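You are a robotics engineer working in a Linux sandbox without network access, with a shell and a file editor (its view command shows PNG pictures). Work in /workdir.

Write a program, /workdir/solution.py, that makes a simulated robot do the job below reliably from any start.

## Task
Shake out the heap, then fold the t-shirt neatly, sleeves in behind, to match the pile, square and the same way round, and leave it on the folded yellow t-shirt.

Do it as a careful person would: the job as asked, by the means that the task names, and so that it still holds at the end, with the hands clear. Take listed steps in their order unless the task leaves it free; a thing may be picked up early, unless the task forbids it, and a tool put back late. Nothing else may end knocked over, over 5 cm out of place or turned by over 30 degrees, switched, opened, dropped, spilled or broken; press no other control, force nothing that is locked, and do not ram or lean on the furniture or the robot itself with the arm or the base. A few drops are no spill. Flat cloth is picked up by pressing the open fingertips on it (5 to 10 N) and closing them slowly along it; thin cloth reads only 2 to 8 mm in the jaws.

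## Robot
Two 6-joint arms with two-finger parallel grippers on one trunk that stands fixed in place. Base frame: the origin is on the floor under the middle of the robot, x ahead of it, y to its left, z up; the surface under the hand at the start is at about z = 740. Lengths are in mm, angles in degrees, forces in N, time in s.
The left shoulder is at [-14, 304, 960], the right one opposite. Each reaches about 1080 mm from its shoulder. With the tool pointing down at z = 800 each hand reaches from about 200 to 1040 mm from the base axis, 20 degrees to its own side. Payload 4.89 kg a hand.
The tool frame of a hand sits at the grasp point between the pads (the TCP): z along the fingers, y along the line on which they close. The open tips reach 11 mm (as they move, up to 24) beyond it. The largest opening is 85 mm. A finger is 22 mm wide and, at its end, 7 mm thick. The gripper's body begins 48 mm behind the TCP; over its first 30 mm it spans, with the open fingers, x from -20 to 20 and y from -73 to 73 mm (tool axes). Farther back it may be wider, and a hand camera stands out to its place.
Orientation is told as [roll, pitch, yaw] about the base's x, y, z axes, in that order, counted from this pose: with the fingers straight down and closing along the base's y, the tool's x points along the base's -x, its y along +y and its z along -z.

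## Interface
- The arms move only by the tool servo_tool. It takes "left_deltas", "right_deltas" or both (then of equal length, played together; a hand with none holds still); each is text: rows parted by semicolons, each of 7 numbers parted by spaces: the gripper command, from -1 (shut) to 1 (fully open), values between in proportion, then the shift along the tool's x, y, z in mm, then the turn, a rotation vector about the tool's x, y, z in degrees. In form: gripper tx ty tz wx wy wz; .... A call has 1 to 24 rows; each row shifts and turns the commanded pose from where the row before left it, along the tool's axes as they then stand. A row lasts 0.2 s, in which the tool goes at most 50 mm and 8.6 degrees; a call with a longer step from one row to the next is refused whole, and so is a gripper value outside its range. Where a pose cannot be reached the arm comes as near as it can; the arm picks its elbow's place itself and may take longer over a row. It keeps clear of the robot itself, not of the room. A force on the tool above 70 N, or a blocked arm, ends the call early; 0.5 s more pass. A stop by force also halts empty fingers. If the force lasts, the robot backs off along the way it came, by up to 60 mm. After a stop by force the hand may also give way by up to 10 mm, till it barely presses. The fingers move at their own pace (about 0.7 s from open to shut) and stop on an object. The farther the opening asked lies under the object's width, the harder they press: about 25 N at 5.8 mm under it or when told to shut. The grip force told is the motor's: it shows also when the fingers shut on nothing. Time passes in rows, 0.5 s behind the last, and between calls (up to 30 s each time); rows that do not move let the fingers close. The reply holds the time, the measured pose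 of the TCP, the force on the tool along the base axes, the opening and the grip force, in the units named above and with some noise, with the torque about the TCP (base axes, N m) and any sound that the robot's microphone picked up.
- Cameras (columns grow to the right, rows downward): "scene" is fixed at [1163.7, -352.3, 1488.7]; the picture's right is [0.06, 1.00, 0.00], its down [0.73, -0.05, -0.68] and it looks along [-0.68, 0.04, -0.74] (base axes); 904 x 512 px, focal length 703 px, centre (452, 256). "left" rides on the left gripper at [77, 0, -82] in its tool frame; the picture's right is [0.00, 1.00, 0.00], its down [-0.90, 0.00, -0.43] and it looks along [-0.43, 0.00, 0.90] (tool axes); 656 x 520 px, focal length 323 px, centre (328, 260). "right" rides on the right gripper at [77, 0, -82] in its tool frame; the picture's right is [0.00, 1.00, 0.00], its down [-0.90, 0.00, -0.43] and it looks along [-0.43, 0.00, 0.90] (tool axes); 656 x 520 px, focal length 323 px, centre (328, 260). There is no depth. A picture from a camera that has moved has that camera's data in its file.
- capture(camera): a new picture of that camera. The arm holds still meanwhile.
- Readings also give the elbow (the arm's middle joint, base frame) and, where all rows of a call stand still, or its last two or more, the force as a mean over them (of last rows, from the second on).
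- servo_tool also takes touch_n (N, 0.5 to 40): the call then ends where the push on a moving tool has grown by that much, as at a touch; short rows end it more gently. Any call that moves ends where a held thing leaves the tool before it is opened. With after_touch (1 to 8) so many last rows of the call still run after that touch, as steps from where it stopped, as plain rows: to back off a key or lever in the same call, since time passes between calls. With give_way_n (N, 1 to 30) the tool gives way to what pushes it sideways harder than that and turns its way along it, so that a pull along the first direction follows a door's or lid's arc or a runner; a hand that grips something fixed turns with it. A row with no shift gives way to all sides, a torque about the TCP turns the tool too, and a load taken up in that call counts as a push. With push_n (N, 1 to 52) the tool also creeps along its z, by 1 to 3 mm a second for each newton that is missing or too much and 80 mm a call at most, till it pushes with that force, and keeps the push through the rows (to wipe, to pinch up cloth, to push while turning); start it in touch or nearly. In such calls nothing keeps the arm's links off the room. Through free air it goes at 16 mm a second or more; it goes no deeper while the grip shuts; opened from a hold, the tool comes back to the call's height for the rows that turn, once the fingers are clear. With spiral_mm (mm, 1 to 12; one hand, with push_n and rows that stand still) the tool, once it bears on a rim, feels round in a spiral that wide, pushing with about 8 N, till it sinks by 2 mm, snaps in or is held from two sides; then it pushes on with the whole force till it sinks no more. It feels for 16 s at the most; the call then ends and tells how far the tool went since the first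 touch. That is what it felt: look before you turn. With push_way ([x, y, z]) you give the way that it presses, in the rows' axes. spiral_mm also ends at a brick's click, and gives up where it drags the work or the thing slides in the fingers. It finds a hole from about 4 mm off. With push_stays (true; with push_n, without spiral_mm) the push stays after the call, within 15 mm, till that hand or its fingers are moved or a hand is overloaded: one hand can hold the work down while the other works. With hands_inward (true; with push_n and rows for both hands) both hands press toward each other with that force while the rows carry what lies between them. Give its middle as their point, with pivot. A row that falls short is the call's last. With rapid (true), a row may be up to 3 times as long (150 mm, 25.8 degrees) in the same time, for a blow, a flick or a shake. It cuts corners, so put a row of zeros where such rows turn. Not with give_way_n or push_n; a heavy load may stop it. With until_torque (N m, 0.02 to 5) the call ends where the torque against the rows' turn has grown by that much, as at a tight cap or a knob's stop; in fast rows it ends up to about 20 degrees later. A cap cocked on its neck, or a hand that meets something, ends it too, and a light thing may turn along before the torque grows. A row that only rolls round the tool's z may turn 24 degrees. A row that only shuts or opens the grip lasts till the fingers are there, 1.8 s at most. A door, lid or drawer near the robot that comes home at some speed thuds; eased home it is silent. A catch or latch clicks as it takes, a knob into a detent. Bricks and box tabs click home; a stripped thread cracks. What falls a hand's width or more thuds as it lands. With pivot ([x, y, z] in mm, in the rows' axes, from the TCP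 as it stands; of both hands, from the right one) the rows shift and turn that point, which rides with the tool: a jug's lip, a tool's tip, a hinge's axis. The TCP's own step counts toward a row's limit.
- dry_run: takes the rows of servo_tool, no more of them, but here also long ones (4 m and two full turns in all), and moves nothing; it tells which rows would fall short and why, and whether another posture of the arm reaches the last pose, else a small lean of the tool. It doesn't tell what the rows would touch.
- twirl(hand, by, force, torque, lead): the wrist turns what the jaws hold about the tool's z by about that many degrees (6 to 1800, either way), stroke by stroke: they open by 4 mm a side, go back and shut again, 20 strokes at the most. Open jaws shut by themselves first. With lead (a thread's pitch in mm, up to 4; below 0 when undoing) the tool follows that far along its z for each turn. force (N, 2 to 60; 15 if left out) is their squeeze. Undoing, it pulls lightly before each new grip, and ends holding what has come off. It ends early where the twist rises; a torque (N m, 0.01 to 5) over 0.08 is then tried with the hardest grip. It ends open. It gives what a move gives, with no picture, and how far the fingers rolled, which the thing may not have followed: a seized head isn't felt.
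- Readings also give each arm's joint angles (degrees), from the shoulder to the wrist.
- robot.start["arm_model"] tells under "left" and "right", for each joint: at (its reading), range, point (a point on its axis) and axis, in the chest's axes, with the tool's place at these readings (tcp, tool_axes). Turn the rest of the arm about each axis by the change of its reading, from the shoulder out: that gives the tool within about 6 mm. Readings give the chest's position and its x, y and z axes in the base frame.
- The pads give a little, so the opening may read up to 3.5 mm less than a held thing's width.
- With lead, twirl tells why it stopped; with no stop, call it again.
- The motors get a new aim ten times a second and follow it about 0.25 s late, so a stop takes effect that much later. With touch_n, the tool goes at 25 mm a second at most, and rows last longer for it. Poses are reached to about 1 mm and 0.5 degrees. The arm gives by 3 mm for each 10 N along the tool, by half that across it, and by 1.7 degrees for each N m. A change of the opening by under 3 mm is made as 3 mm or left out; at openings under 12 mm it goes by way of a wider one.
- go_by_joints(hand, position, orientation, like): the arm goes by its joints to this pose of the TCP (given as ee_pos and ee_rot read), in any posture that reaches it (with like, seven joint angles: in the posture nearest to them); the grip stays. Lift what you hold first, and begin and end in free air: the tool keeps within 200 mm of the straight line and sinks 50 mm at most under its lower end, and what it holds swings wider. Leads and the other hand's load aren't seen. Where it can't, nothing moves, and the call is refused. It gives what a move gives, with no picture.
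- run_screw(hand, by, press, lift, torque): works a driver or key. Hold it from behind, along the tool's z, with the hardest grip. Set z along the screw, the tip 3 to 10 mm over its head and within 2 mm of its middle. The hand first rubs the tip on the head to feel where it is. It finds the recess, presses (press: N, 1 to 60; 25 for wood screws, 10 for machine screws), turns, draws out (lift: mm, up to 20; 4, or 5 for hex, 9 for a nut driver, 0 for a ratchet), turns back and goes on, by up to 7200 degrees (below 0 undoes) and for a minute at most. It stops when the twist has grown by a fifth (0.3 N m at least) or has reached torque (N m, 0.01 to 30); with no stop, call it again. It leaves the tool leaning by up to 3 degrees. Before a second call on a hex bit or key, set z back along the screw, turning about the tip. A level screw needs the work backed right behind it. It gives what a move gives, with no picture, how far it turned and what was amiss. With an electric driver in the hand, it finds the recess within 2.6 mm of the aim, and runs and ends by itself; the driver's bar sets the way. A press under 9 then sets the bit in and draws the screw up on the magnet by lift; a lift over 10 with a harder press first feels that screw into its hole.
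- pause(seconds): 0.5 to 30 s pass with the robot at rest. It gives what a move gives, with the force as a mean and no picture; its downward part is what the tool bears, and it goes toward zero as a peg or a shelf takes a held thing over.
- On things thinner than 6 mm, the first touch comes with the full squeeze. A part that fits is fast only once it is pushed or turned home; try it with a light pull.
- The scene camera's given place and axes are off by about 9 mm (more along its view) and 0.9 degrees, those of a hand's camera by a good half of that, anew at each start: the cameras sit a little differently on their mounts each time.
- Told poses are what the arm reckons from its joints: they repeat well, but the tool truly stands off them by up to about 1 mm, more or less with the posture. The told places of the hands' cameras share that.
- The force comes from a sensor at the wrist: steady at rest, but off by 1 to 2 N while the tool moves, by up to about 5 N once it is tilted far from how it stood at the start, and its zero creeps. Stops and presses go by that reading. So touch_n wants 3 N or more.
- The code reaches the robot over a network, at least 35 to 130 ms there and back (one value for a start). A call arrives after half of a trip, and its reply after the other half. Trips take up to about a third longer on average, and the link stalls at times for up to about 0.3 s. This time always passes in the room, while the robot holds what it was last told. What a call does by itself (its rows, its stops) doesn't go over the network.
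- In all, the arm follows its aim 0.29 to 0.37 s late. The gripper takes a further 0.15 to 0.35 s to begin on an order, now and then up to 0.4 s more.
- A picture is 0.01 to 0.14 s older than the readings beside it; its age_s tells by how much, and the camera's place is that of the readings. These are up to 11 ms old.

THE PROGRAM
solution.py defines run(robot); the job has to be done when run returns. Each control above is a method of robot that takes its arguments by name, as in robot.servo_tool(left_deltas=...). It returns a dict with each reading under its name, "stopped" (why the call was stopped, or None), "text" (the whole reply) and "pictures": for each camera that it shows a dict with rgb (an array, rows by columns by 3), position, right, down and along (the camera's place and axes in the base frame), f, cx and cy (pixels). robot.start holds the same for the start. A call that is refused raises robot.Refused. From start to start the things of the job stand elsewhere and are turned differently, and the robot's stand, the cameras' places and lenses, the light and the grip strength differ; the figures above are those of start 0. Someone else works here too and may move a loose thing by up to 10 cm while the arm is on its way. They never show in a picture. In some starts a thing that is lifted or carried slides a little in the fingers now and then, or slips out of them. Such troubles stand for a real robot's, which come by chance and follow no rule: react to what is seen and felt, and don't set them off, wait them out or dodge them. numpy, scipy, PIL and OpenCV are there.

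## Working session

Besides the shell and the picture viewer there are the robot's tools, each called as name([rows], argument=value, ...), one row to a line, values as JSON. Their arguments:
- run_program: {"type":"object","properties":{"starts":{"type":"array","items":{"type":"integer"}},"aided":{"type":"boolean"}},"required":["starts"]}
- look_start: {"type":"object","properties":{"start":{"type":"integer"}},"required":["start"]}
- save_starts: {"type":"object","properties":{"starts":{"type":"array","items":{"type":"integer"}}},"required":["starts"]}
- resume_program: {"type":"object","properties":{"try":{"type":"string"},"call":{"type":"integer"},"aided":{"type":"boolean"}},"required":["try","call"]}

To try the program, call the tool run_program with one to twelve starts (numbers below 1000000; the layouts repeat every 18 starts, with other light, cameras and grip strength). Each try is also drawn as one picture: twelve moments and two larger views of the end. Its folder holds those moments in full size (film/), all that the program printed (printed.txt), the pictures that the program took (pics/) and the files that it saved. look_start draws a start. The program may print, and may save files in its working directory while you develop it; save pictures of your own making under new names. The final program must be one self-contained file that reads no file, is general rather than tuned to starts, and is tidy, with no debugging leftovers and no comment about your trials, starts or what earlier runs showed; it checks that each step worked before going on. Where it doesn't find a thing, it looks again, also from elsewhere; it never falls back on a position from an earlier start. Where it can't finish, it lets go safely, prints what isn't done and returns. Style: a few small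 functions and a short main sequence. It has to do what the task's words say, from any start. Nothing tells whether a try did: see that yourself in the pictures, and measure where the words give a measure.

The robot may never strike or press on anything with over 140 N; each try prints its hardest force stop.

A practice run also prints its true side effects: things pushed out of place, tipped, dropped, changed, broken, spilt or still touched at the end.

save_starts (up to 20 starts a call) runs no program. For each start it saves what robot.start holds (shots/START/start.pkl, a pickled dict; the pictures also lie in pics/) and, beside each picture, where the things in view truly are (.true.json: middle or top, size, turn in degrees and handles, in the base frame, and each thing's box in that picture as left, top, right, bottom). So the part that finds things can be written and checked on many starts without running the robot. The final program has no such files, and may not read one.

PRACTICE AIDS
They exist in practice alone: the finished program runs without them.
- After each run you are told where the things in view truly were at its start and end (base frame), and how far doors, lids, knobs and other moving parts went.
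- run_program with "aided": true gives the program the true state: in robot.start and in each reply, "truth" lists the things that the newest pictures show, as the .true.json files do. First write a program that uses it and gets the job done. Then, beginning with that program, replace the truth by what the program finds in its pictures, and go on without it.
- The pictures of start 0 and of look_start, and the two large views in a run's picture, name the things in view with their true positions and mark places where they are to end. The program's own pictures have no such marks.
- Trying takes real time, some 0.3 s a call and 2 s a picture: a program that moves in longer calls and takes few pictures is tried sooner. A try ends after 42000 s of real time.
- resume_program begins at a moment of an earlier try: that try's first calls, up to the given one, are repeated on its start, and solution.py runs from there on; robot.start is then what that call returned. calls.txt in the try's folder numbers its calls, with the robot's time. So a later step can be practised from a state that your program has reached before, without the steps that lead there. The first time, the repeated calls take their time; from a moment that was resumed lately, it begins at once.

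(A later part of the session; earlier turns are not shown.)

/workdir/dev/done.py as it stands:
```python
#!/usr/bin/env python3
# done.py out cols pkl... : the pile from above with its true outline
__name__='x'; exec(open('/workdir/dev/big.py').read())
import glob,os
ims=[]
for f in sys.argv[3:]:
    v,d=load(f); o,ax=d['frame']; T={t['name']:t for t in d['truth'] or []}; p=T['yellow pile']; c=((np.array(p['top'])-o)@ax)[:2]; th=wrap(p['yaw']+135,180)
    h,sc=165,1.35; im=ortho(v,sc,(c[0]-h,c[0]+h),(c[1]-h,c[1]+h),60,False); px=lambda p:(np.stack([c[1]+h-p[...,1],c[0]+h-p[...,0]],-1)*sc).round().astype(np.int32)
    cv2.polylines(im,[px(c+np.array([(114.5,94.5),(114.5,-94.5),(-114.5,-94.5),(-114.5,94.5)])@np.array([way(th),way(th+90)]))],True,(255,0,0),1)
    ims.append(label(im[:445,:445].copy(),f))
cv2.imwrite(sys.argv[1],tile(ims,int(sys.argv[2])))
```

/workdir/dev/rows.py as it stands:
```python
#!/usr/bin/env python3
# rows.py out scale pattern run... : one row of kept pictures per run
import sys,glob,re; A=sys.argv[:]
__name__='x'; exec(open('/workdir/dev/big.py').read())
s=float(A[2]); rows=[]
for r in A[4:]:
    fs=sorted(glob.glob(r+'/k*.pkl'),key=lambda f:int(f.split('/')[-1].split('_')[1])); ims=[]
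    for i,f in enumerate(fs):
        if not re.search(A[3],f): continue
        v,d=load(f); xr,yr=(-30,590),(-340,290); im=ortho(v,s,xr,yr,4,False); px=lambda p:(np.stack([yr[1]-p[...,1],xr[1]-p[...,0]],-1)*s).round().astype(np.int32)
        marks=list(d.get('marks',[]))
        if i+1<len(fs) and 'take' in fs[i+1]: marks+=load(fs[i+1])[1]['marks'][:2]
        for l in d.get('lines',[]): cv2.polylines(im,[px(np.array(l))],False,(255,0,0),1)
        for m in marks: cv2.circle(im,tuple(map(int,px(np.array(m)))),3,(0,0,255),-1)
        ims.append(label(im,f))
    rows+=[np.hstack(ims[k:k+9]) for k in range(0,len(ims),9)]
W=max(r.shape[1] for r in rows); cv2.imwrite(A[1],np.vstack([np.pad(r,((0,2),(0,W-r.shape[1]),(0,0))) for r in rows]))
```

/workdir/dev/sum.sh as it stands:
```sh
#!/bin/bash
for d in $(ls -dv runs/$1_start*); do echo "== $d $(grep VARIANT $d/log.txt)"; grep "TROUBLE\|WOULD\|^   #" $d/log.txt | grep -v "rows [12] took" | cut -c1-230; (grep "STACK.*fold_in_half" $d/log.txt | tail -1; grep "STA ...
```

run_program(starts=[0,1,2,3,4,5,12,13,14,15,16,17], aided=true)

```text
start 0: the program ran to its end; ended at 438 s after 240 calls; force stops 0; side effects: none; picture: runs/024_start0/film.png
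truly, at the start (base frame, mm): yellow pile top [809.0, -281.0, 791.0], turned -128.0 degrees; yellow printed t-shirt middle [572.0, -533.0, 770.0], its own corners (two of the hem, then the upper outer ends) [[627.0, -577.0, 742.0], [584.0, -543.0, 741.0], [618.0, -435.0, 741.0], [561.0, -629.0, 741.0]], the middle of its top edge [529.0, -453.0, 744.0], 20% lying open; folded yellow t-shirt middle [802.0, -282.0, 780.0], turned -127.0 degrees
truly, at the end (base frame, mm): yellow pile top [809.0, -281.0, 791.0], turned -128.0 degrees; yellow printed t-shirt middle [795.0, -269.0, 805.0], its own corners (two of the hem, then the upper outer ends) [[902.0, -261.0, 798.0], [857.0, -344.0, 808.0], [858.0, -286.0, 798.0], [840.0, -236.0, 806.0]], the middle of its top edge [882.0, -328.0, 797.0], 27% lying open; folded yellow t-shirt middle [802.0, -282.0, 780.0], turned -127.0 degrees; folded yellow t-shirt middle [817.0, -283.0, 759.0], turned -130.0 degrees; stock board middle [809.0, -281.0, 744.0], turned -128.0 degrees

start 1: the program ran to its end; ended at 413 s after 226 calls; force stops 0; side effects: none; picture: runs/024_start1/film.png
truly, at the start (base frame, mm): yellow pile top [831.0, -301.0, 791.0], turned -126.0 degrees; yellow printed t-shirt middle [572.0, -533.0, 770.0], its own corners (two of the hem, then the upper outer ends) [[627.0, -577.0, 742.0], [584.0, -543.0, 741.0], [618.0, -435.0, 741.0], [561.0, -629.0, 741.0]], the middle of its top edge [529.0, -453.0, 744.0], 20% lying open
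truly, at the end (base frame, mm): yellow pile top [831.0, -301.0, 791.0], turned -126.0 degrees; yellow printed t-shirt middle [794.0, -285.0, 811.0], its own corners (two of the hem, then the upper outer ends) [[811.0, -308.0, 805.0], [778.0, -346.0, 815.0], [854.0, -296.0, 792.0], [826.0, -242.0, 803.0]], the middle of its top edge [883.0, -355.0, 792.0], 26% lying open; folded yellow t-shirt middle [824.0, -302.0, 780.0], turned -125.0 degrees; folded yellow t-shirt middle [840.0, -301.0, 759.0], turned -127.0 degrees; stock board middle [831.0, -301.0, 744.0], turned -126.0 degrees

start 2: the program ran to its end; ended at 297 s after 144 calls; force stops 0; side effects: none; picture: runs/024_start2/film.png
truly, at the start (base frame, mm): yellow pile top [853.0, -306.0, 791.0], turned -132.0 degrees; yellow printed t-shirt middle [602.0, -528.0, 770.0], its own corners (two of the hem, then the upper outer ends) [[546.0, -483.0, 742.0], [590.0, -518.0, 741.0], [556.0, -625.0, 741.0], [613.0, -432.0, 741.0]], the middle of its top edge [644.0, -608.0, 744.0], 20% lying open
truly, at the end (base frame, mm): yellow pile top [853.0, -306.0, 791.0], turned -132.0 degrees; yellow printed t-shirt middle [581.0, -614.0, 751.0], its own corners (two of the hem, then the upper outer ends) [[545.0, -590.0, 742.0], [605.0, -357.0, 752.0], [369.0, -532.0, 748.0], [663.0, -834.0, 748.0]], the middle of its top edge [508.0, -753.0, 742.0], 56% lying open
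EXC Late()

start 3: the program ran to its end; ended at 469 s after 263 calls; force stops 0; side effects: none; picture: runs/024_start3/film.png
truly, at the start (base frame, mm): yellow pile top [831.0, -298.0, 791.0], turned -147.0 degrees; yellow printed t-shirt middle [572.0, -533.0, 770.0], its own corners (two of the hem, then the upper outer ends) [[627.0, -577.0, 742.0], [584.0, -543.0, 741.0], [618.0, -435.0, 741.0], [561.0, -629.0, 741.0]], the middle of its top edge [529.0, -453.0, 744.0], 20% lying open
truly, at the end (base frame, mm): yellow pile top [831.0, -297.0, 791.0], turned -147.0 degrees; yellow printed t-shirt middle [817.0, -278.0, 807.0], its own corners (two of the hem, then the upper outer ends) [[859.0, -322.0, 800.0], [868.0, -360.0, 799.0], [879.0, -290.0, 815.0], [868.0, -277.0, 799.0]], the middle of its top edge [867.0, -375.0, 793.0], 26% lying open; folded yellow t-shirt middle [825.0, -296.0, 780.0], turned -146.0 degrees; folded yellow t-shirt middle [830.0, -304.0, 759.0], turned -148.0 degrees; stock board middle [831.0, -298.0, 744.0], turned -147.0 degrees

start 4: the program ran to its end; ended at 446 s after 240 calls; force stops 0; side effects: none; picture: runs/024_start4/film.png
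truly, at the start (base frame, mm): yellow pile top [811.0, -295.0, 791.0], turned -128.0 degrees; yellow printed t-shirt middle [602.0, -528.0, 770.0], its own corners (two of the hem, then the upper outer ends) [[546.0, -483.0, 742.0], [590.0, -518.0, 741.0], [556.0, -625.0, 741.0], [613.0, -432.0, 741.0]], the middle of its top edge [644.0, -608.0, 744.0], 20% lying open
truly, at the end (base frame, mm): yellow pile top [811.0, -295.0, 791.0], turned -128.0 degrees; yellow printed t-shirt middle [790.0, -290.0, 807.0], its own corners (two of the hem, then the upper outer ends) [[935.0, -306.0, 798.0], [798.0, -378.0, 805.0], [754.0, -343.0, 819.0], [818.0, -316.0, 803.0]], the middle of its top edge [871.0, -354.0, 792.0], 28% lying open; folded yellow t-shirt middle [804.0, -295.0, 780.0], turned -127.0 degrees; folded yellow t-shirt middle [819.0, -296.0, 759.0], turned -130.0 degrees; stock board middle [811.0, -295.0, 744.0], turned -128.0 degrees
The t-shirt is not neatly folded on the pile: it is too large, it overhangs the pile, it is creased

start 5: the program ran to its end; ended at 322 s after 184 calls; force stops 0; side effects: none; picture: runs/024_start5/film.png
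truly, at the start (base frame, mm): yellow pile top [834.0, -291.0, 791.0], turned -115.0 degrees; yellow printed t-shirt middle [572.0, -533.0, 770.0], its own corners (two of the hem, then the upper outer ends) [[627.0, -577.0, 742.0], [584.0, -543.0, 741.0], [618.0, -435.0, 741.0], [561.0, -629.0, 741.0]], the middle of its top edge [529.0, -453.0, 744.0], 20% lying open
truly, at the end (base frame, mm): yellow pile top [835.0, -291.0, 791.0], turned -115.0 degrees; yellow printed t-shirt middle [796.0, -281.0, 806.0], its own corners (two of the hem, then the upper outer ends) [[887.0, -296.0, 796.0], [850.0, -352.0, 795.0], [784.0, -363.0, 791.0], [793.0, -288.0, 803.0]], the middle of its top edge [884.0, -330.0, 792.0], 26% lying open; folded yellow t-shirt middle [828.0, -293.0, 780.0], turned -114.0 degrees; folded yellow t-shirt middle [840.0, -292.0, 759.0], turned -117.0 degrees; stock board middle [835.0, -291.0, 744.0], turned -115.0 degrees
The t-shirt is not neatly folded on the pile: it is creased

start 12: the program ran to its end; ended at 370 s after 209 calls; force stops 0; side effects: none; picture: runs/024_start12/film.png
truly, at the start (base frame, mm): yellow pile top [880.0, -293.0, 791.0], turned -148.0 degrees; yellow printed t-shirt middle [572.0, -533.0, 770.0], its own corners (two of the hem, then the upper outer ends) [[627.0, -577.0, 742.0], [584.0, -543.0, 741.0], [618.0, -435.0, 741.0], [561.0, -629.0, 741.0]], the middle of its top edge [529.0, -453.0, 744.0], 20% lying open
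truly, at the end (base frame, mm): yellow pile top [880.0, -293.0, 791.0], turned -148.0 degrees; yellow printed t-shirt middle [564.0, -469.0, 760.0], its own corners (two of the hem, then the upper outer ends) [[616.0, -627.0, 742.0], [484.0, -633.0, 754.0], [574.0, -422.0, 761.0], [621.0, -422.0, 782.0]], the middle of its top edge [665.0, -447.0, 742.0], 29% lying open
The t-shirt is not neatly folded on the pile: it is creased

start 13: the program ran to its end; ended at 350 s after 192 calls; force stops 0; side effects: none; picture: runs/024_start13/film.png
truly, at the start (base frame, mm): yellow pile top [831.0, -266.0, 791.0], turned -145.0 degrees; yellow printed t-shirt middle [602.0, -528.0, 770.0], its own corners (two of the hem, then the upper outer ends) [[547.0, -483.0, 742.0], [590.0, -518.0, 741.0], [556.0, -625.0, 741.0], [613.0, -432.0, 741.0]], the middle of its top edge [644.0, -608.0, 744.0], 20% lying open; folded yellow t-shirt middle [824.0, -265.0, 780.0], turned -144.0 degrees
truly, at the end (base frame, mm): yellow pile top [831.0, -266.0, 791.0], turned -145.0 degrees; yellow printed t-shirt middle [821.0, -257.0, 803.0], its own corners (two of the hem, then the upper outer ends) [[895.0, -300.0, 804.0], [850.0, -327.0, 799.0], [800.0, -302.0, 799.0], [853.0, -229.0, 799.0]], the middle of its top edge [899.0, -342.0, 792.0], 28% lying open; folded yellow t-shirt middle [824.0, -265.0, 780.0], turned -144.0 degrees; folded yellow t-shirt middle [829.0, -274.0, 759.0], turned -147.0 degrees; stock board middle [831.0, -266.0, 744.0], turned -145.0 degrees

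start 14: the program ran to its end; ended at 407 s after 226 calls; force stops 0; side effects: none; picture: runs/024_start14/film.png
truly, at the start (base frame, mm): yellow pile top [857.0, -277.0, 791.0], turned -152.0 degrees; yellow printed t-shirt middle [572.0, -533.0, 770.0], its own corners (two of the hem, then the upper outer ends) [[627.0, -577.0, 742.0], [584.0, -543.0, 741.0], [618.0, -435.0, 741.0], [561.0, -629.0, 741.0]], the middle of its top edge [529.0, -453.0, 744.0], 20% lying open
truly, at the end (base frame, mm): yellow pile top [857.0, -277.0, 791.0], turned -152.0 degrees; yellow printed t-shirt middle [841.0, -257.0, 808.0], its own corners (two of the hem, then the upper outer ends) [[896.0, -284.0, 806.0], [837.0, -324.0, 807.0], [843.0, -307.0, 810.0], [921.0, -244.0, 805.0]], the middle of its top edge [879.0, -361.0, 792.0], 29% lying open; folded yellow t-shirt middle [851.0, -275.0, 780.0], turned -151.0 degrees; folded yellow t-shirt middle [858.0, -281.0, 759.0], turned -154.0 degrees; stock board middle [857.0, -277.0, 744.0], turned -152.0 degrees
The t-shirt is not neatly folded on the pile: it is too large, it overhangs the pile, it is creased

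start 15: the program ran to its end; ended at 292 s after 150 calls; force stops 0; side effects: none; picture: runs/024_start15/film.png
truly, at the start (base frame, mm): yellow pile top [855.0, -288.0, 791.0], turned -115.0 degrees; yellow printed t-shirt middle [572.0, -533.0, 770.0], its own corners (two of the hem, then the upper outer ends) [[627.0, -577.0, 742.0], [584.0, -543.0, 741.0], [618.0, -436.0, 741.0], [561.0, -629.0, 741.0]], the middle of its top edge [529.0, -453.0, 744.0], 20% lying open
truly, at the end (base frame, mm): yellow pile top [855.0, -288.0, 791.0], turned -115.0 degrees; yellow printed t-shirt middle [587.0, -576.0, 752.0], its own corners (two of the hem, then the upper outer ends) [[586.0, -812.0, 759.0], [635.0, -643.0, 742.0], [664.0, -339.0, 757.0], [599.0, -695.0, 741.0]], the middle of its top edge [668.0, -499.0, 743.0], 41% lying open
EXC Late()

start 16: the program ran to its end; ended at 295 s after 149 calls; force stops 0; side effects: none; picture: runs/024_start16/film.png
truly, at the start (base frame, mm): yellow pile top [799.0, -282.0, 791.0], turned -149.0 degrees; yellow printed t-shirt middle [572.0, -533.0, 770.0], its own corners (two of the hem, then the upper outer ends) [[627.0, -577.0, 742.0], [584.0, -543.0, 741.0], [618.0, -435.0, 741.0], [561.0, -629.0, 741.0]], the middle of its top edge [529.0, -453.0, 744.0], 20% lying open; folded yellow t-shirt middle [793.0, -280.0, 780.0], turned -148.0 degrees; folded yellow t-shirt middle [799.0, -288.0, 759.0], turned -151.0 degrees; stock board middle [799.0, -282.0, 744.0], turned -149.0 degrees
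truly, at the end (base frame, mm): yellow pile top [799.0, -282.0, 791.0], turned -149.0 degrees; yellow printed t-shirt middle [612.0, -534.0, 754.0], its own corners (two of the hem, then the upper outer ends) [[557.0, -744.0, 742.0], [573.0, -687.0, 742.0], [699.0, -491.0, 762.0], [562.0, -584.0, 772.0]], the middle of its top edge [651.0, -374.0, 769.0], 34% lying open; folded yellow t-shirt middle [793.0, -280.0, 780.0], turned -148.0 degrees; folded yellow t-shirt middle [799.0, -288.0, 759.0], turned -151.0 degrees; stock board middle [799.0, -282.0, 744.0], turned -149.0 degrees
EXC Late()

start 17: the program ran to its end; ended at 294 s after 149 calls; force stops 0; side effects: none; picture: runs/024_start17/film.png
truly, at the start (base frame, mm): yellow pile top [871.0, -308.0, 791.0], turned -146.0 degrees; yellow printed t-shirt middle [572.0, -533.0, 770.0], its own corners (two of the hem, then the upper outer ends) [[627.0, -577.0, 742.0], [584.0, -543.0, 741.0], [618.0, -435.0, 741.0], [561.0, -629.0, 741.0]], the middle of its top edge [529.0, -453.0, 744.0], 20% lying open
truly, at the end (base frame, mm): yellow pile top [871.0, -308.0, 791.0], turned -146.0 degrees; yellow printed t-shirt middle [670.0, -569.0, 751.0], its own corners (two of the hem, then the upper outer ends) [[761.0, -831.0, 749.0], [655.0, -654.0, 743.0], [599.0, -415.0, 768.0], [541.0, -680.0, 741.0]], the middle of its top edge [608.0, -426.0, 742.0], 41% lying open
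EXC Late()
```

```bash
cd /workdir && dev/sum.sh 024; grep -h FRAME runs/024*/log.txt; python3 dev/done.py dev/v.png 4 runs/024_start{0,1,3,4,5,12,13,14}/k*flaws.pkl
```

```text
== runs/024_start0 VARIANT 50 15 [-1, 1]
 [155.  -10.9] 90.3 [174.3 434.3] out 6 print 0.0  W [-85  68] [-83  84] [-89  89] [-84  83] [-80  76]
 [164.2  15.4] -101.8 [174.7 232.6] out 12 print 1704.0 [  6.  -53.4] W [-93  99] [-92  90] [-87  87] [-84  83] [-84  75]
 [177.4 370.2] 12.2 [203.5 229.6] out 6 print 1552.0 [  1.8 -54.7] W [-91  85] [-94  94] [-101  102] [-105  104] [-105  107]
   neck [86, 7, 5] corners [[-116, 68, 30], [-111, -84, 26], [82, -89, 22], [76, 89, 26]] thick 45.0
   neck [84, 7, 5] corners [[-111, 74, 22], [-111, -87, 22], [82, -90, 21], [76, 89, 25]] thick 45.0
   neck [86, 8, 6] corners [[-125, 70, 21], [-111, -88, 21], [83, -90, 18], [78, 90, 23]] thick 44.0
== runs/024_start1 VARIANT 72 15 [-1, 1]
 [160.2 -27.7] 90.8 [175.8 430.1] out 8 print 0.0  W [-82  61] [-82  83] [-88  88] [-83  84] [-79  83]
 [166.2   5.6] -88.5 [174.5 237.6] out 11 print 1732.0 [  3.3 -45.3] W [-97  92] [-90  90] [-87  87] [-81  82] [-78  76]
 [204.5 359.7] 8.7 [195.6 238.3] out 6 print 1596.0 [  4.7 -48.1] W [-92  88] [-95  96] [-98 100] [-101  103] [-99  90]
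   neck [74, -13, 1] corners [[-108, 80, 28], [-115, -88, 27], [66, -99, -1], [68, 78, 11]] thick 55.0
   neck [74, -13, 1] corners [[-108, 80, 28], [-115, -90, 22], [66, -99, -1], [68, 78, 11]] thick 54.0
   neck [74, -13, 1] corners [[-121, 79, 25], [-113, -92, 11], [66, -99, -1], [68, 79, 11]] thick 51.0
== runs/024_start2 VARIANT 50 32 [-1, 1]
== runs/024_start3 VARIANT 72 32 [-1, 1]
TROUBLE Missed the fingers caught too little cloth ['pinch', 'take_two', 'lay_by_corners', 'spread']
 [157.3 -12.1] 90.3 [175.3 439.9] out 4 print 0.0  W [-83  68] [-85  80] [-89  91] [-85  82] [-85  72]
 [148.5  11.7] -90.9 [177.7 240.7] out 7 print 1692.0 [ 10.7 -51.5] W [-96  96] [-90  90] [-88  89] [-85  86] [-73  78]
 [199.2 383.3] -9.6 [190.1 233.1] out 6 print 1568.0 [ 11.7 -49.9] W [-93  87] [-92  93] [-95  95] [-98  97] [-96  96]
   neck [84, -12, 2] corners [[-114, -85, 24], [92, -88, 7], [73, 91, 8], [-108, 81, 26]] thick 49.0
   neck [85, -12, 2] corners [[-113, -88, 11], [93, -89, 7], [74, 90, 8], [-107, 81, 27]] thick 50.0
   neck [85, -12, 2] corners [[-114, -87, 10], [93, -89, 7], [75, 90, 7], [-119, 79, 11]] thick 46.0
== runs/024_start4 VARIANT 50 15 [1, -1]
TROUBLE Trouble it is too large, it overhangs the pile, it is creased ['attempt', 'keep_trying', 'run', 'run']
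 [158.1  -3. ] 89.9 [187.9 437.9] out 10 print 0.0  W [-81  84] [-87  92] [-94  94] [-84  90] [-69  90]
 [158.8  10.7] -95.5 [190.9 235.3] out 7 print 1556.0 [-12.2 -53.5] W [-102  101] [-99  98] [-92  94] [-89  94] [-98  68]
 [192.3 356.1] 5.4 [208.5 220.4] out 13 print 1256.0 [-11.6 -61.9] W [-98  97] [-97  99] [-104  104] [-110  115] [-114  104]
   neck [83, -11, 1] corners [[-102, 85, 13], [-119, -87, 30], [69, -106, 19], [92, 98, 13]] thick 51.0
   neck [84, -10, 1] corners [[-101, 86, 13], [-117, -91, 20], [70, -105, 18], [92, 98, 13]] thick 48.0
   neck [84, -10, 1] corners [[-106, 85, 17], [-115, -93, 15], [71, -106, 16], [92, 98, 12]] thick 48.0
== runs/024_start5 VARIANT 72 15 [1, -1]
TROUBLE Trouble it is creased ['attempt', 'keep_trying', 'run', 'run']
 [153.  -4.] 90.0 [178. 436.] out 8 print 0.0  W [-81  63] [-79  78] [-90  89] [-89  87] [-79  75]
 [157.8   6.8] -90.5 [174.  230.3] out 12 print 1772.0 [ -1.1 -58.2] W [-99  97] [-93  93] [-85  85] [-80  78] [-77  79]
 [205.2 365.6] 18.3 [206.6 236. ] out 5 print 1464.0 [ -5.2 -63.1] W [-99  87] [-103  101] [-103  105] [-104  106] [-98  84]
   neck [57, -16, 1] corners [[-122, 87, 19], [-121, -88, 20], [44, -109, -5], [58, 81, 16]] thick 52.0
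   neck [61, -15, 1] corners [[-124, 87, 18], [-125, -89, 20], [49, -108, -9], [59, 84, 14]] thick 43.0
== runs/024_start12 VARIANT 50 32 [1, -1]
TROUBLE Trouble it is creased ['attempt', 'keep_trying', 'run', 'run']
 [156.3 -20.8] 89.7 [176.1 430.2] out 6 print 0.0  W [-77  65] [-84  84] [-87  90] [-83  83] [-83  79]
 [157.2   1.5] -89.3 [178.1 241.9] out 11 print 1908.0 [  1.9 -46.8] W [-97  97] [-93  93] [-89  88] [-81  81] [-77  73]
 [229.1 416.8] -12.6 [206.4 229.9] out 10 print 1532.0 [ -0.8 -44.9] W [-96  93] [-100  102] [-110  103] [-110  104] [-92 103]
   neck [70, 1, 5] corners [[-118, -91, 21], [74, -106, 5], [45, 92, -6], [-113, 74, 34]] thick 56.0
   neck [70, 1, 5] corners [[-123, -93, 11], [74, -106, 4], [44, 94, -6], [-113, 74, 34]] thick 56.0
   neck [70, 1, 5] corners [[-124, -92, 8], [74, -106, 4], [45, 93, -6], [-120, 77, 23]] thick 57.0
   neck [72, 0, 1] corners [[-125, -95, 7], [73, -107, 2], [46, 93, -6], [-121, 78, 20]] thick 52.0
== runs/024_start13 VARIANT 72 32 [1, -1]
 [159.6  -0.6] 90.8 [175.2 434.9] out 11 print 0.0  W [-78  79] [-84  87] [-89  88] [-83  84] [-76  77]
 [156.7   8.6] -90.9 [173.5 250.1] out 10 print 1804.0 [  1.4 -44.7] W [-92  95] [-86  90] [-86  86] [-82  83] [-74  56]
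 [185.  397.1] -3.5 [191.7 235.8] out 3 print 1504.0 [ -3.3 -44.2] W [-97  89] [-95  95] [-96  98] [-98  95] [-95  97]
   neck [102, 14, 1] corners [[-107, -85, 30], [109, -76, 10], [81, 101, 8], [-108, 74, 35]] thick 48.0
   neck [102, 14, 1] corners [[-104, -91, 26], [109, -76, 10], [80, 100, 8], [-108, 74, 35]] thick 48.0
   neck [102, 14, 1] corners [[-105, -91, 19], [109, -79, 8], [81, 101, 4], [-119, 74, 24]] thick 37.0
   neck [101, 12, 1] corners [[-106, -92, 17], [110, -80, 8], [81, 101, 1], [-118, 73, 25]] thick 33.0
== runs/024_start14 VARIANT 50 15 [-1, 1]
TROUBLE Trouble it is too large, it overhangs the pile, it is creased ['attempt', 'keep_trying', 'run', 'run']
 [156.8 -28.7] 91.1 [184.3 423.6] out 11 print 0.0  W [-76  73] [-88  89] [-93  93] [-85  89] [-84  81]
 [164.9   6.1] -95.8 [193.1 225.7] out 8 print 1256.0 [ -2.  -43.8] W [-99 104] [-98  95] [-96  99] [-94  96] [-83  87]
 [208.6 403.1] -16.2 [215.3 229.9] out 9 print 1512.0 [  5.8 -49.9] W [-104   92] [-108  109] [-113  109] [-113  109] [-96  92]
   neck [85, -19, 1] corners [[-114, -87, 27], [93, -74, 7], [89, 69, 21], [-118, 82, 16]] thick 49.0
   neck [85, -19, 1] corners [[-113, -93, 19], [93, -74, 6], [89, 69, 21], [-118, 82, 16]] thick 49.0
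   neck [84, -20, 1] corners [[-113, -95, 17], [94, -75, 4], [91, 71, 16], [-121, 85, 4]] thick 44.0
== runs/024_start15 VARIANT 72 15 [1, -1]
== runs/024_start16 VARIANT 50 32 [1, -1]
== runs/024_start17 VARIANT 72 32 [-1, 1]
FRAME -45.10000000000001 [583.   -0.  739.6] lens [-3.1  2.5 -1. ]
FRAME -44.9 [584.    0.  738.9] lens [-0.8 -4.5 -7.8]
FRAME -45.39999999999999 [586.    0.  740.1] lens [ 1.6  4.9 -6.3]
FRAME -44.9 [590.    0.  740.1] lens [  4.1   4.4 -15.6]
FRAME -45.10000000000001 [581.   -0.  739.4] lens [-5.7 -2.4  6.5]
FRAME -44.9 [582.    0.  739.8] lens [-2.8  1.2  2.9]
FRAME -44.7 [585.    0.  739.3] lens [  8.3   5.5 -11.7]
FRAME -45.00000000000001 [587.    0.  739.9] lens [-5.7 -0.3 -6.4]
FRAME -45.6 [586.   -0.  739.3] lens [ 5.8  2.9 -2.6]
FRAME -45.6 [586.   -0.  739.4] lens [  3.8   0.2 -12. ]
FRAME -45.00000000000001 [585.   -0.  739.8] lens [ 2.  -1.4 -6.6]
FRAME -44.60000000000001 [583.    0.  739.7] lens [-0.4  3.5 -0.3]
```

View /workdir/dev/v.png

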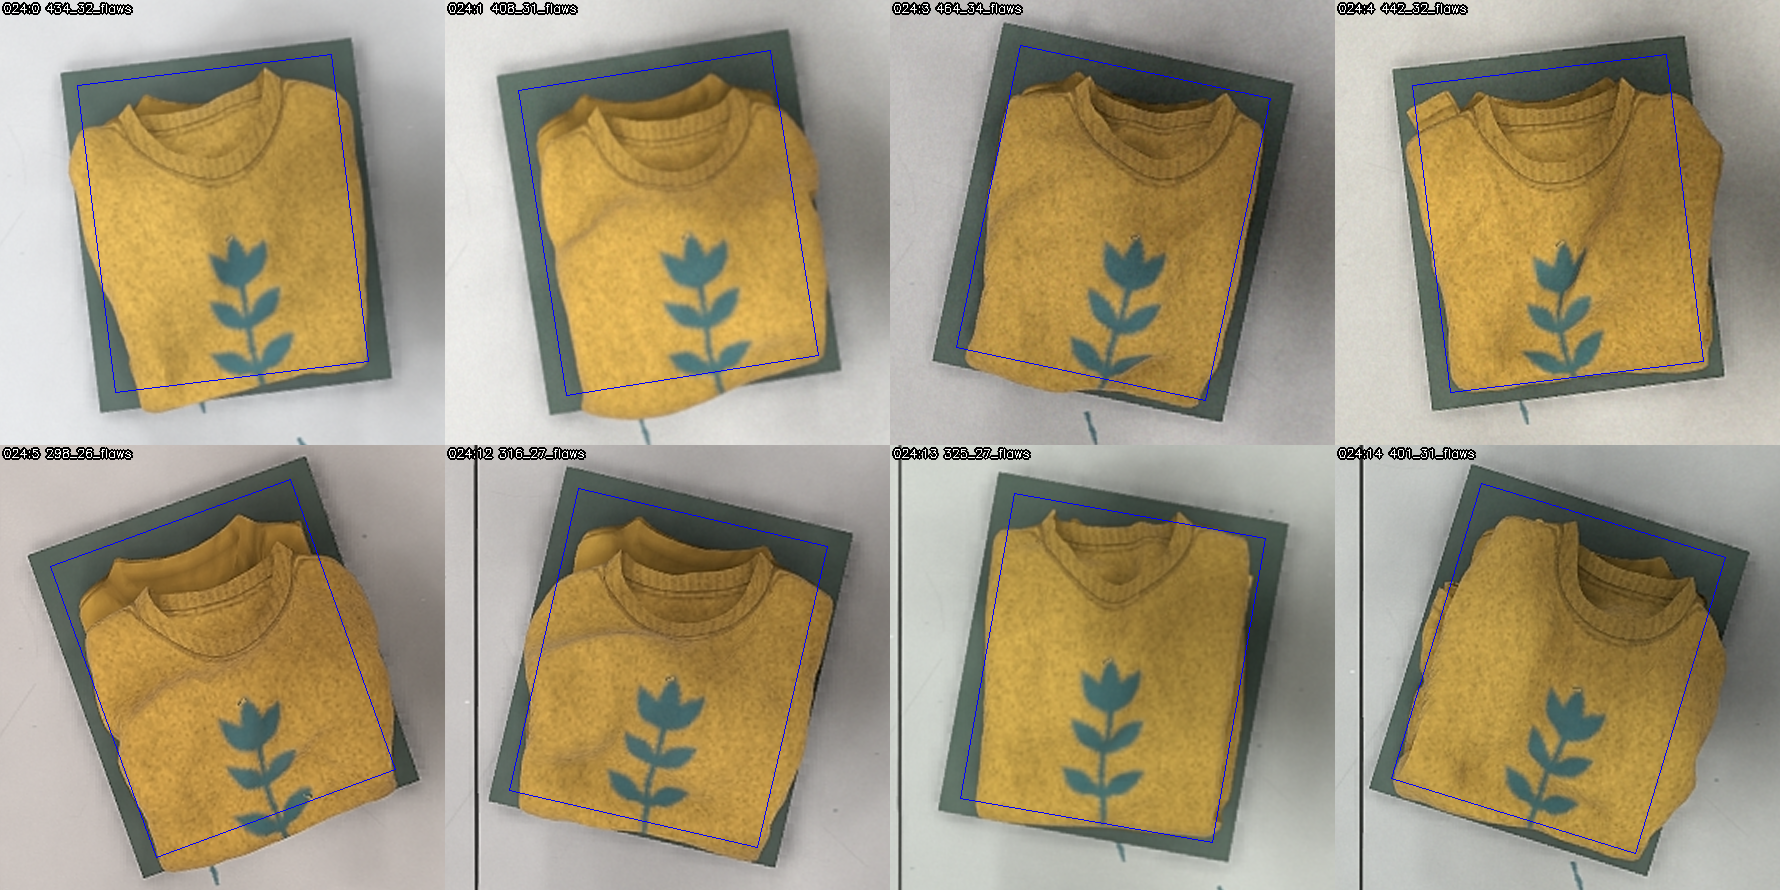

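```bash
cd /workdir && for s in 0 1 2 3 4 5 12 13 14 15 16 17; do echo $s $(grep "STACK.*find_pile" runs/024_start$s/log.txt | sed "s/STACK .*'\]//; s/out.*//") $(grep FRAME runs/024_start$s/log.txt | sed 's/.*lens//') $(tail -3 runs/024_start$s/log.txt | grep -o "wall=[0-9]*" | tail -1); done; grep -A2 "^landed\|^done" runs/024_start{0,1,3,4,5,12,13,14}/log.txt | grep "ONPILE" | sed 's/runs.024_//; s/.log.txt-   *ONPILE//'; python3 dev/rows.py dev/v2.png 0.3 "spread" runs/024_start{2,15,16,17,0,3}
```

```text
0 [180.4 369.5] 7.8 [181.7 222.8] [181.9 368.7] 7.8 [183.2 224.1] [-3.1 2.5 -1. ] wall=4319
1 [213.2 368.5] 10.1 [181.8 222.8] [213.6 368.2] 10.0 [184.6 226. ] [-0.8 -4.5 -7.8] wall=4241
2 [225.7 392.6] 4.8 [178.2 221.4] [224.9 392.2] 4.6 [181.7 223.4] [ 5.8 2.9 -2.6]
3 [202.5 383.7] -10.8 [181.4 220.9] [202.5 383.5] -10.6 [186.3 228.3] [ 3.8 0.2 -12. ] wall=4555
4 [192.8 359.9] 7.8 [181.3 222.3] [193.2 360.6] 7.8 [183.5 225.3] [ 2. -1.4 -6.6] wall=4297
5 [213.2 373.5] 20.9 [183.8 223.9] [212.9 373.4] 20.9 [184.1 225.8] [-0.4 3.5 -0.3] wall=3415
12 [235.8 416.8] -12.1 [181.1 221.5] [235.7 416.6] -12.2 [184.1 225.2] [ 1.6 4.9 -6.3] wall=3996
13 [181.4 395.9] -9.1 [176.9 217.4] [181.9 395.5] -9.0 [185. 227.] [ 4.1 4.4 -15.6] wall=3540
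14 [214.3 408.6] -16.6 [185.7 228.2] [213.6 408.8] -16.4 [183.9 225.2] [-5.7 -2.4 6.5] wall=4193
15 [222.6 392.4] 21.2 [184.9 226.4] [222.8 392.8] 21.1 [184.4 225.4] [-2.8 1.2 2.9]
16 [176.3 357. ] -13.4 [181.6 222.3] [176.1 357.2] -13.0 [186.5 228.2] [ 8.3 5.5 -11.7]
17 [242.3 395. ] -10.3 [181.4 221.3] [242.4 394.9] -10.3 [183.8 225.1] [-5.7 -0.3 -6.4]
start0 hem [[61, 73, 7], [77, -20, 17]] slv [[42, 26, 7], [-3, 55, 15]] neck [86, 8, 6] corners [[-125, 70, 21], [-111, -88, 21], [83, -90, 18], [78, 90, 23]] thick 44.0
start1 hem [[-12, -17, 14], [-16, -68, 24]] slv [[16, 18, 1], [-39, 45, 12]] neck [74, -13, 1] corners [[-121, 79, 25], [-113, -92, 11], [66, -99, -1], [68, 79, 11]] thick 51.0
start3 hem [[36, 10, 9], [73, -3, 8]] slv [[20, 44, 24], [3, 42, 8]] neck [85, -12, 2] corners [[-114, -87, 10], [93, -89, 7], [75, 90, 7], [-119, 79, 11]] thick 46.0
start4 hem [[114, 64, -3], [45, -77, 6]] slv [[9, -73, 30], [27, -14, 11]] neck [98, -16, 1] corners [[-33, 85, 58], [-38, -93, 50], [92, -100, -2], [98, 93, -2]] thick 86.0
start4 hem [[104, 68, 7], [41, -73, 14]] slv [[-15, -73, 28], [18, -12, 12]] neck [84, -10, 1] corners [[-106, 85, 17], [-115, -93, 15], [71, -106, 16], [92, 98, 12]] thick 48.0
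start5 hem [[49, 17, 5], [40, -48, 4]] slv [[-17, -84, 0], [-38, -15, 16]] neck [57, -16, 1] corners [[-122, 87, 19], [-121, -88, 20], [44, -109, -5], [58, 81, 16]] thick 52.0
start12 hem [[7, 31, 3], [5, -30, 7]] slv [[-9, -44, 20], [11, -14, 11]] neck [70, 1, 5] corners [[-124, -92, 8], [74, -106, 4], [45, 93, -6], [-120, 77, 23]] thick 57.0
start13 hem [[64, 32, 15], [59, -20, 9]] slv [[11, -47, 8], [-18, 39, 9]] neck [102, 14, 1] corners [[-105, -91, 19], [109, -79, 8], [81, 101, 4], [-119, 74, 24]] thick 37.0
start14 hem [[24, 31, 15], [32, -40, 16]] slv [[20, -26, 19], [1, 72, 14]] neck [84, -20, 1] corners [[-113, -95, 17], [94, -75, 4], [91, 71, 16], [-121, 85, 4]] thick 44.0
```

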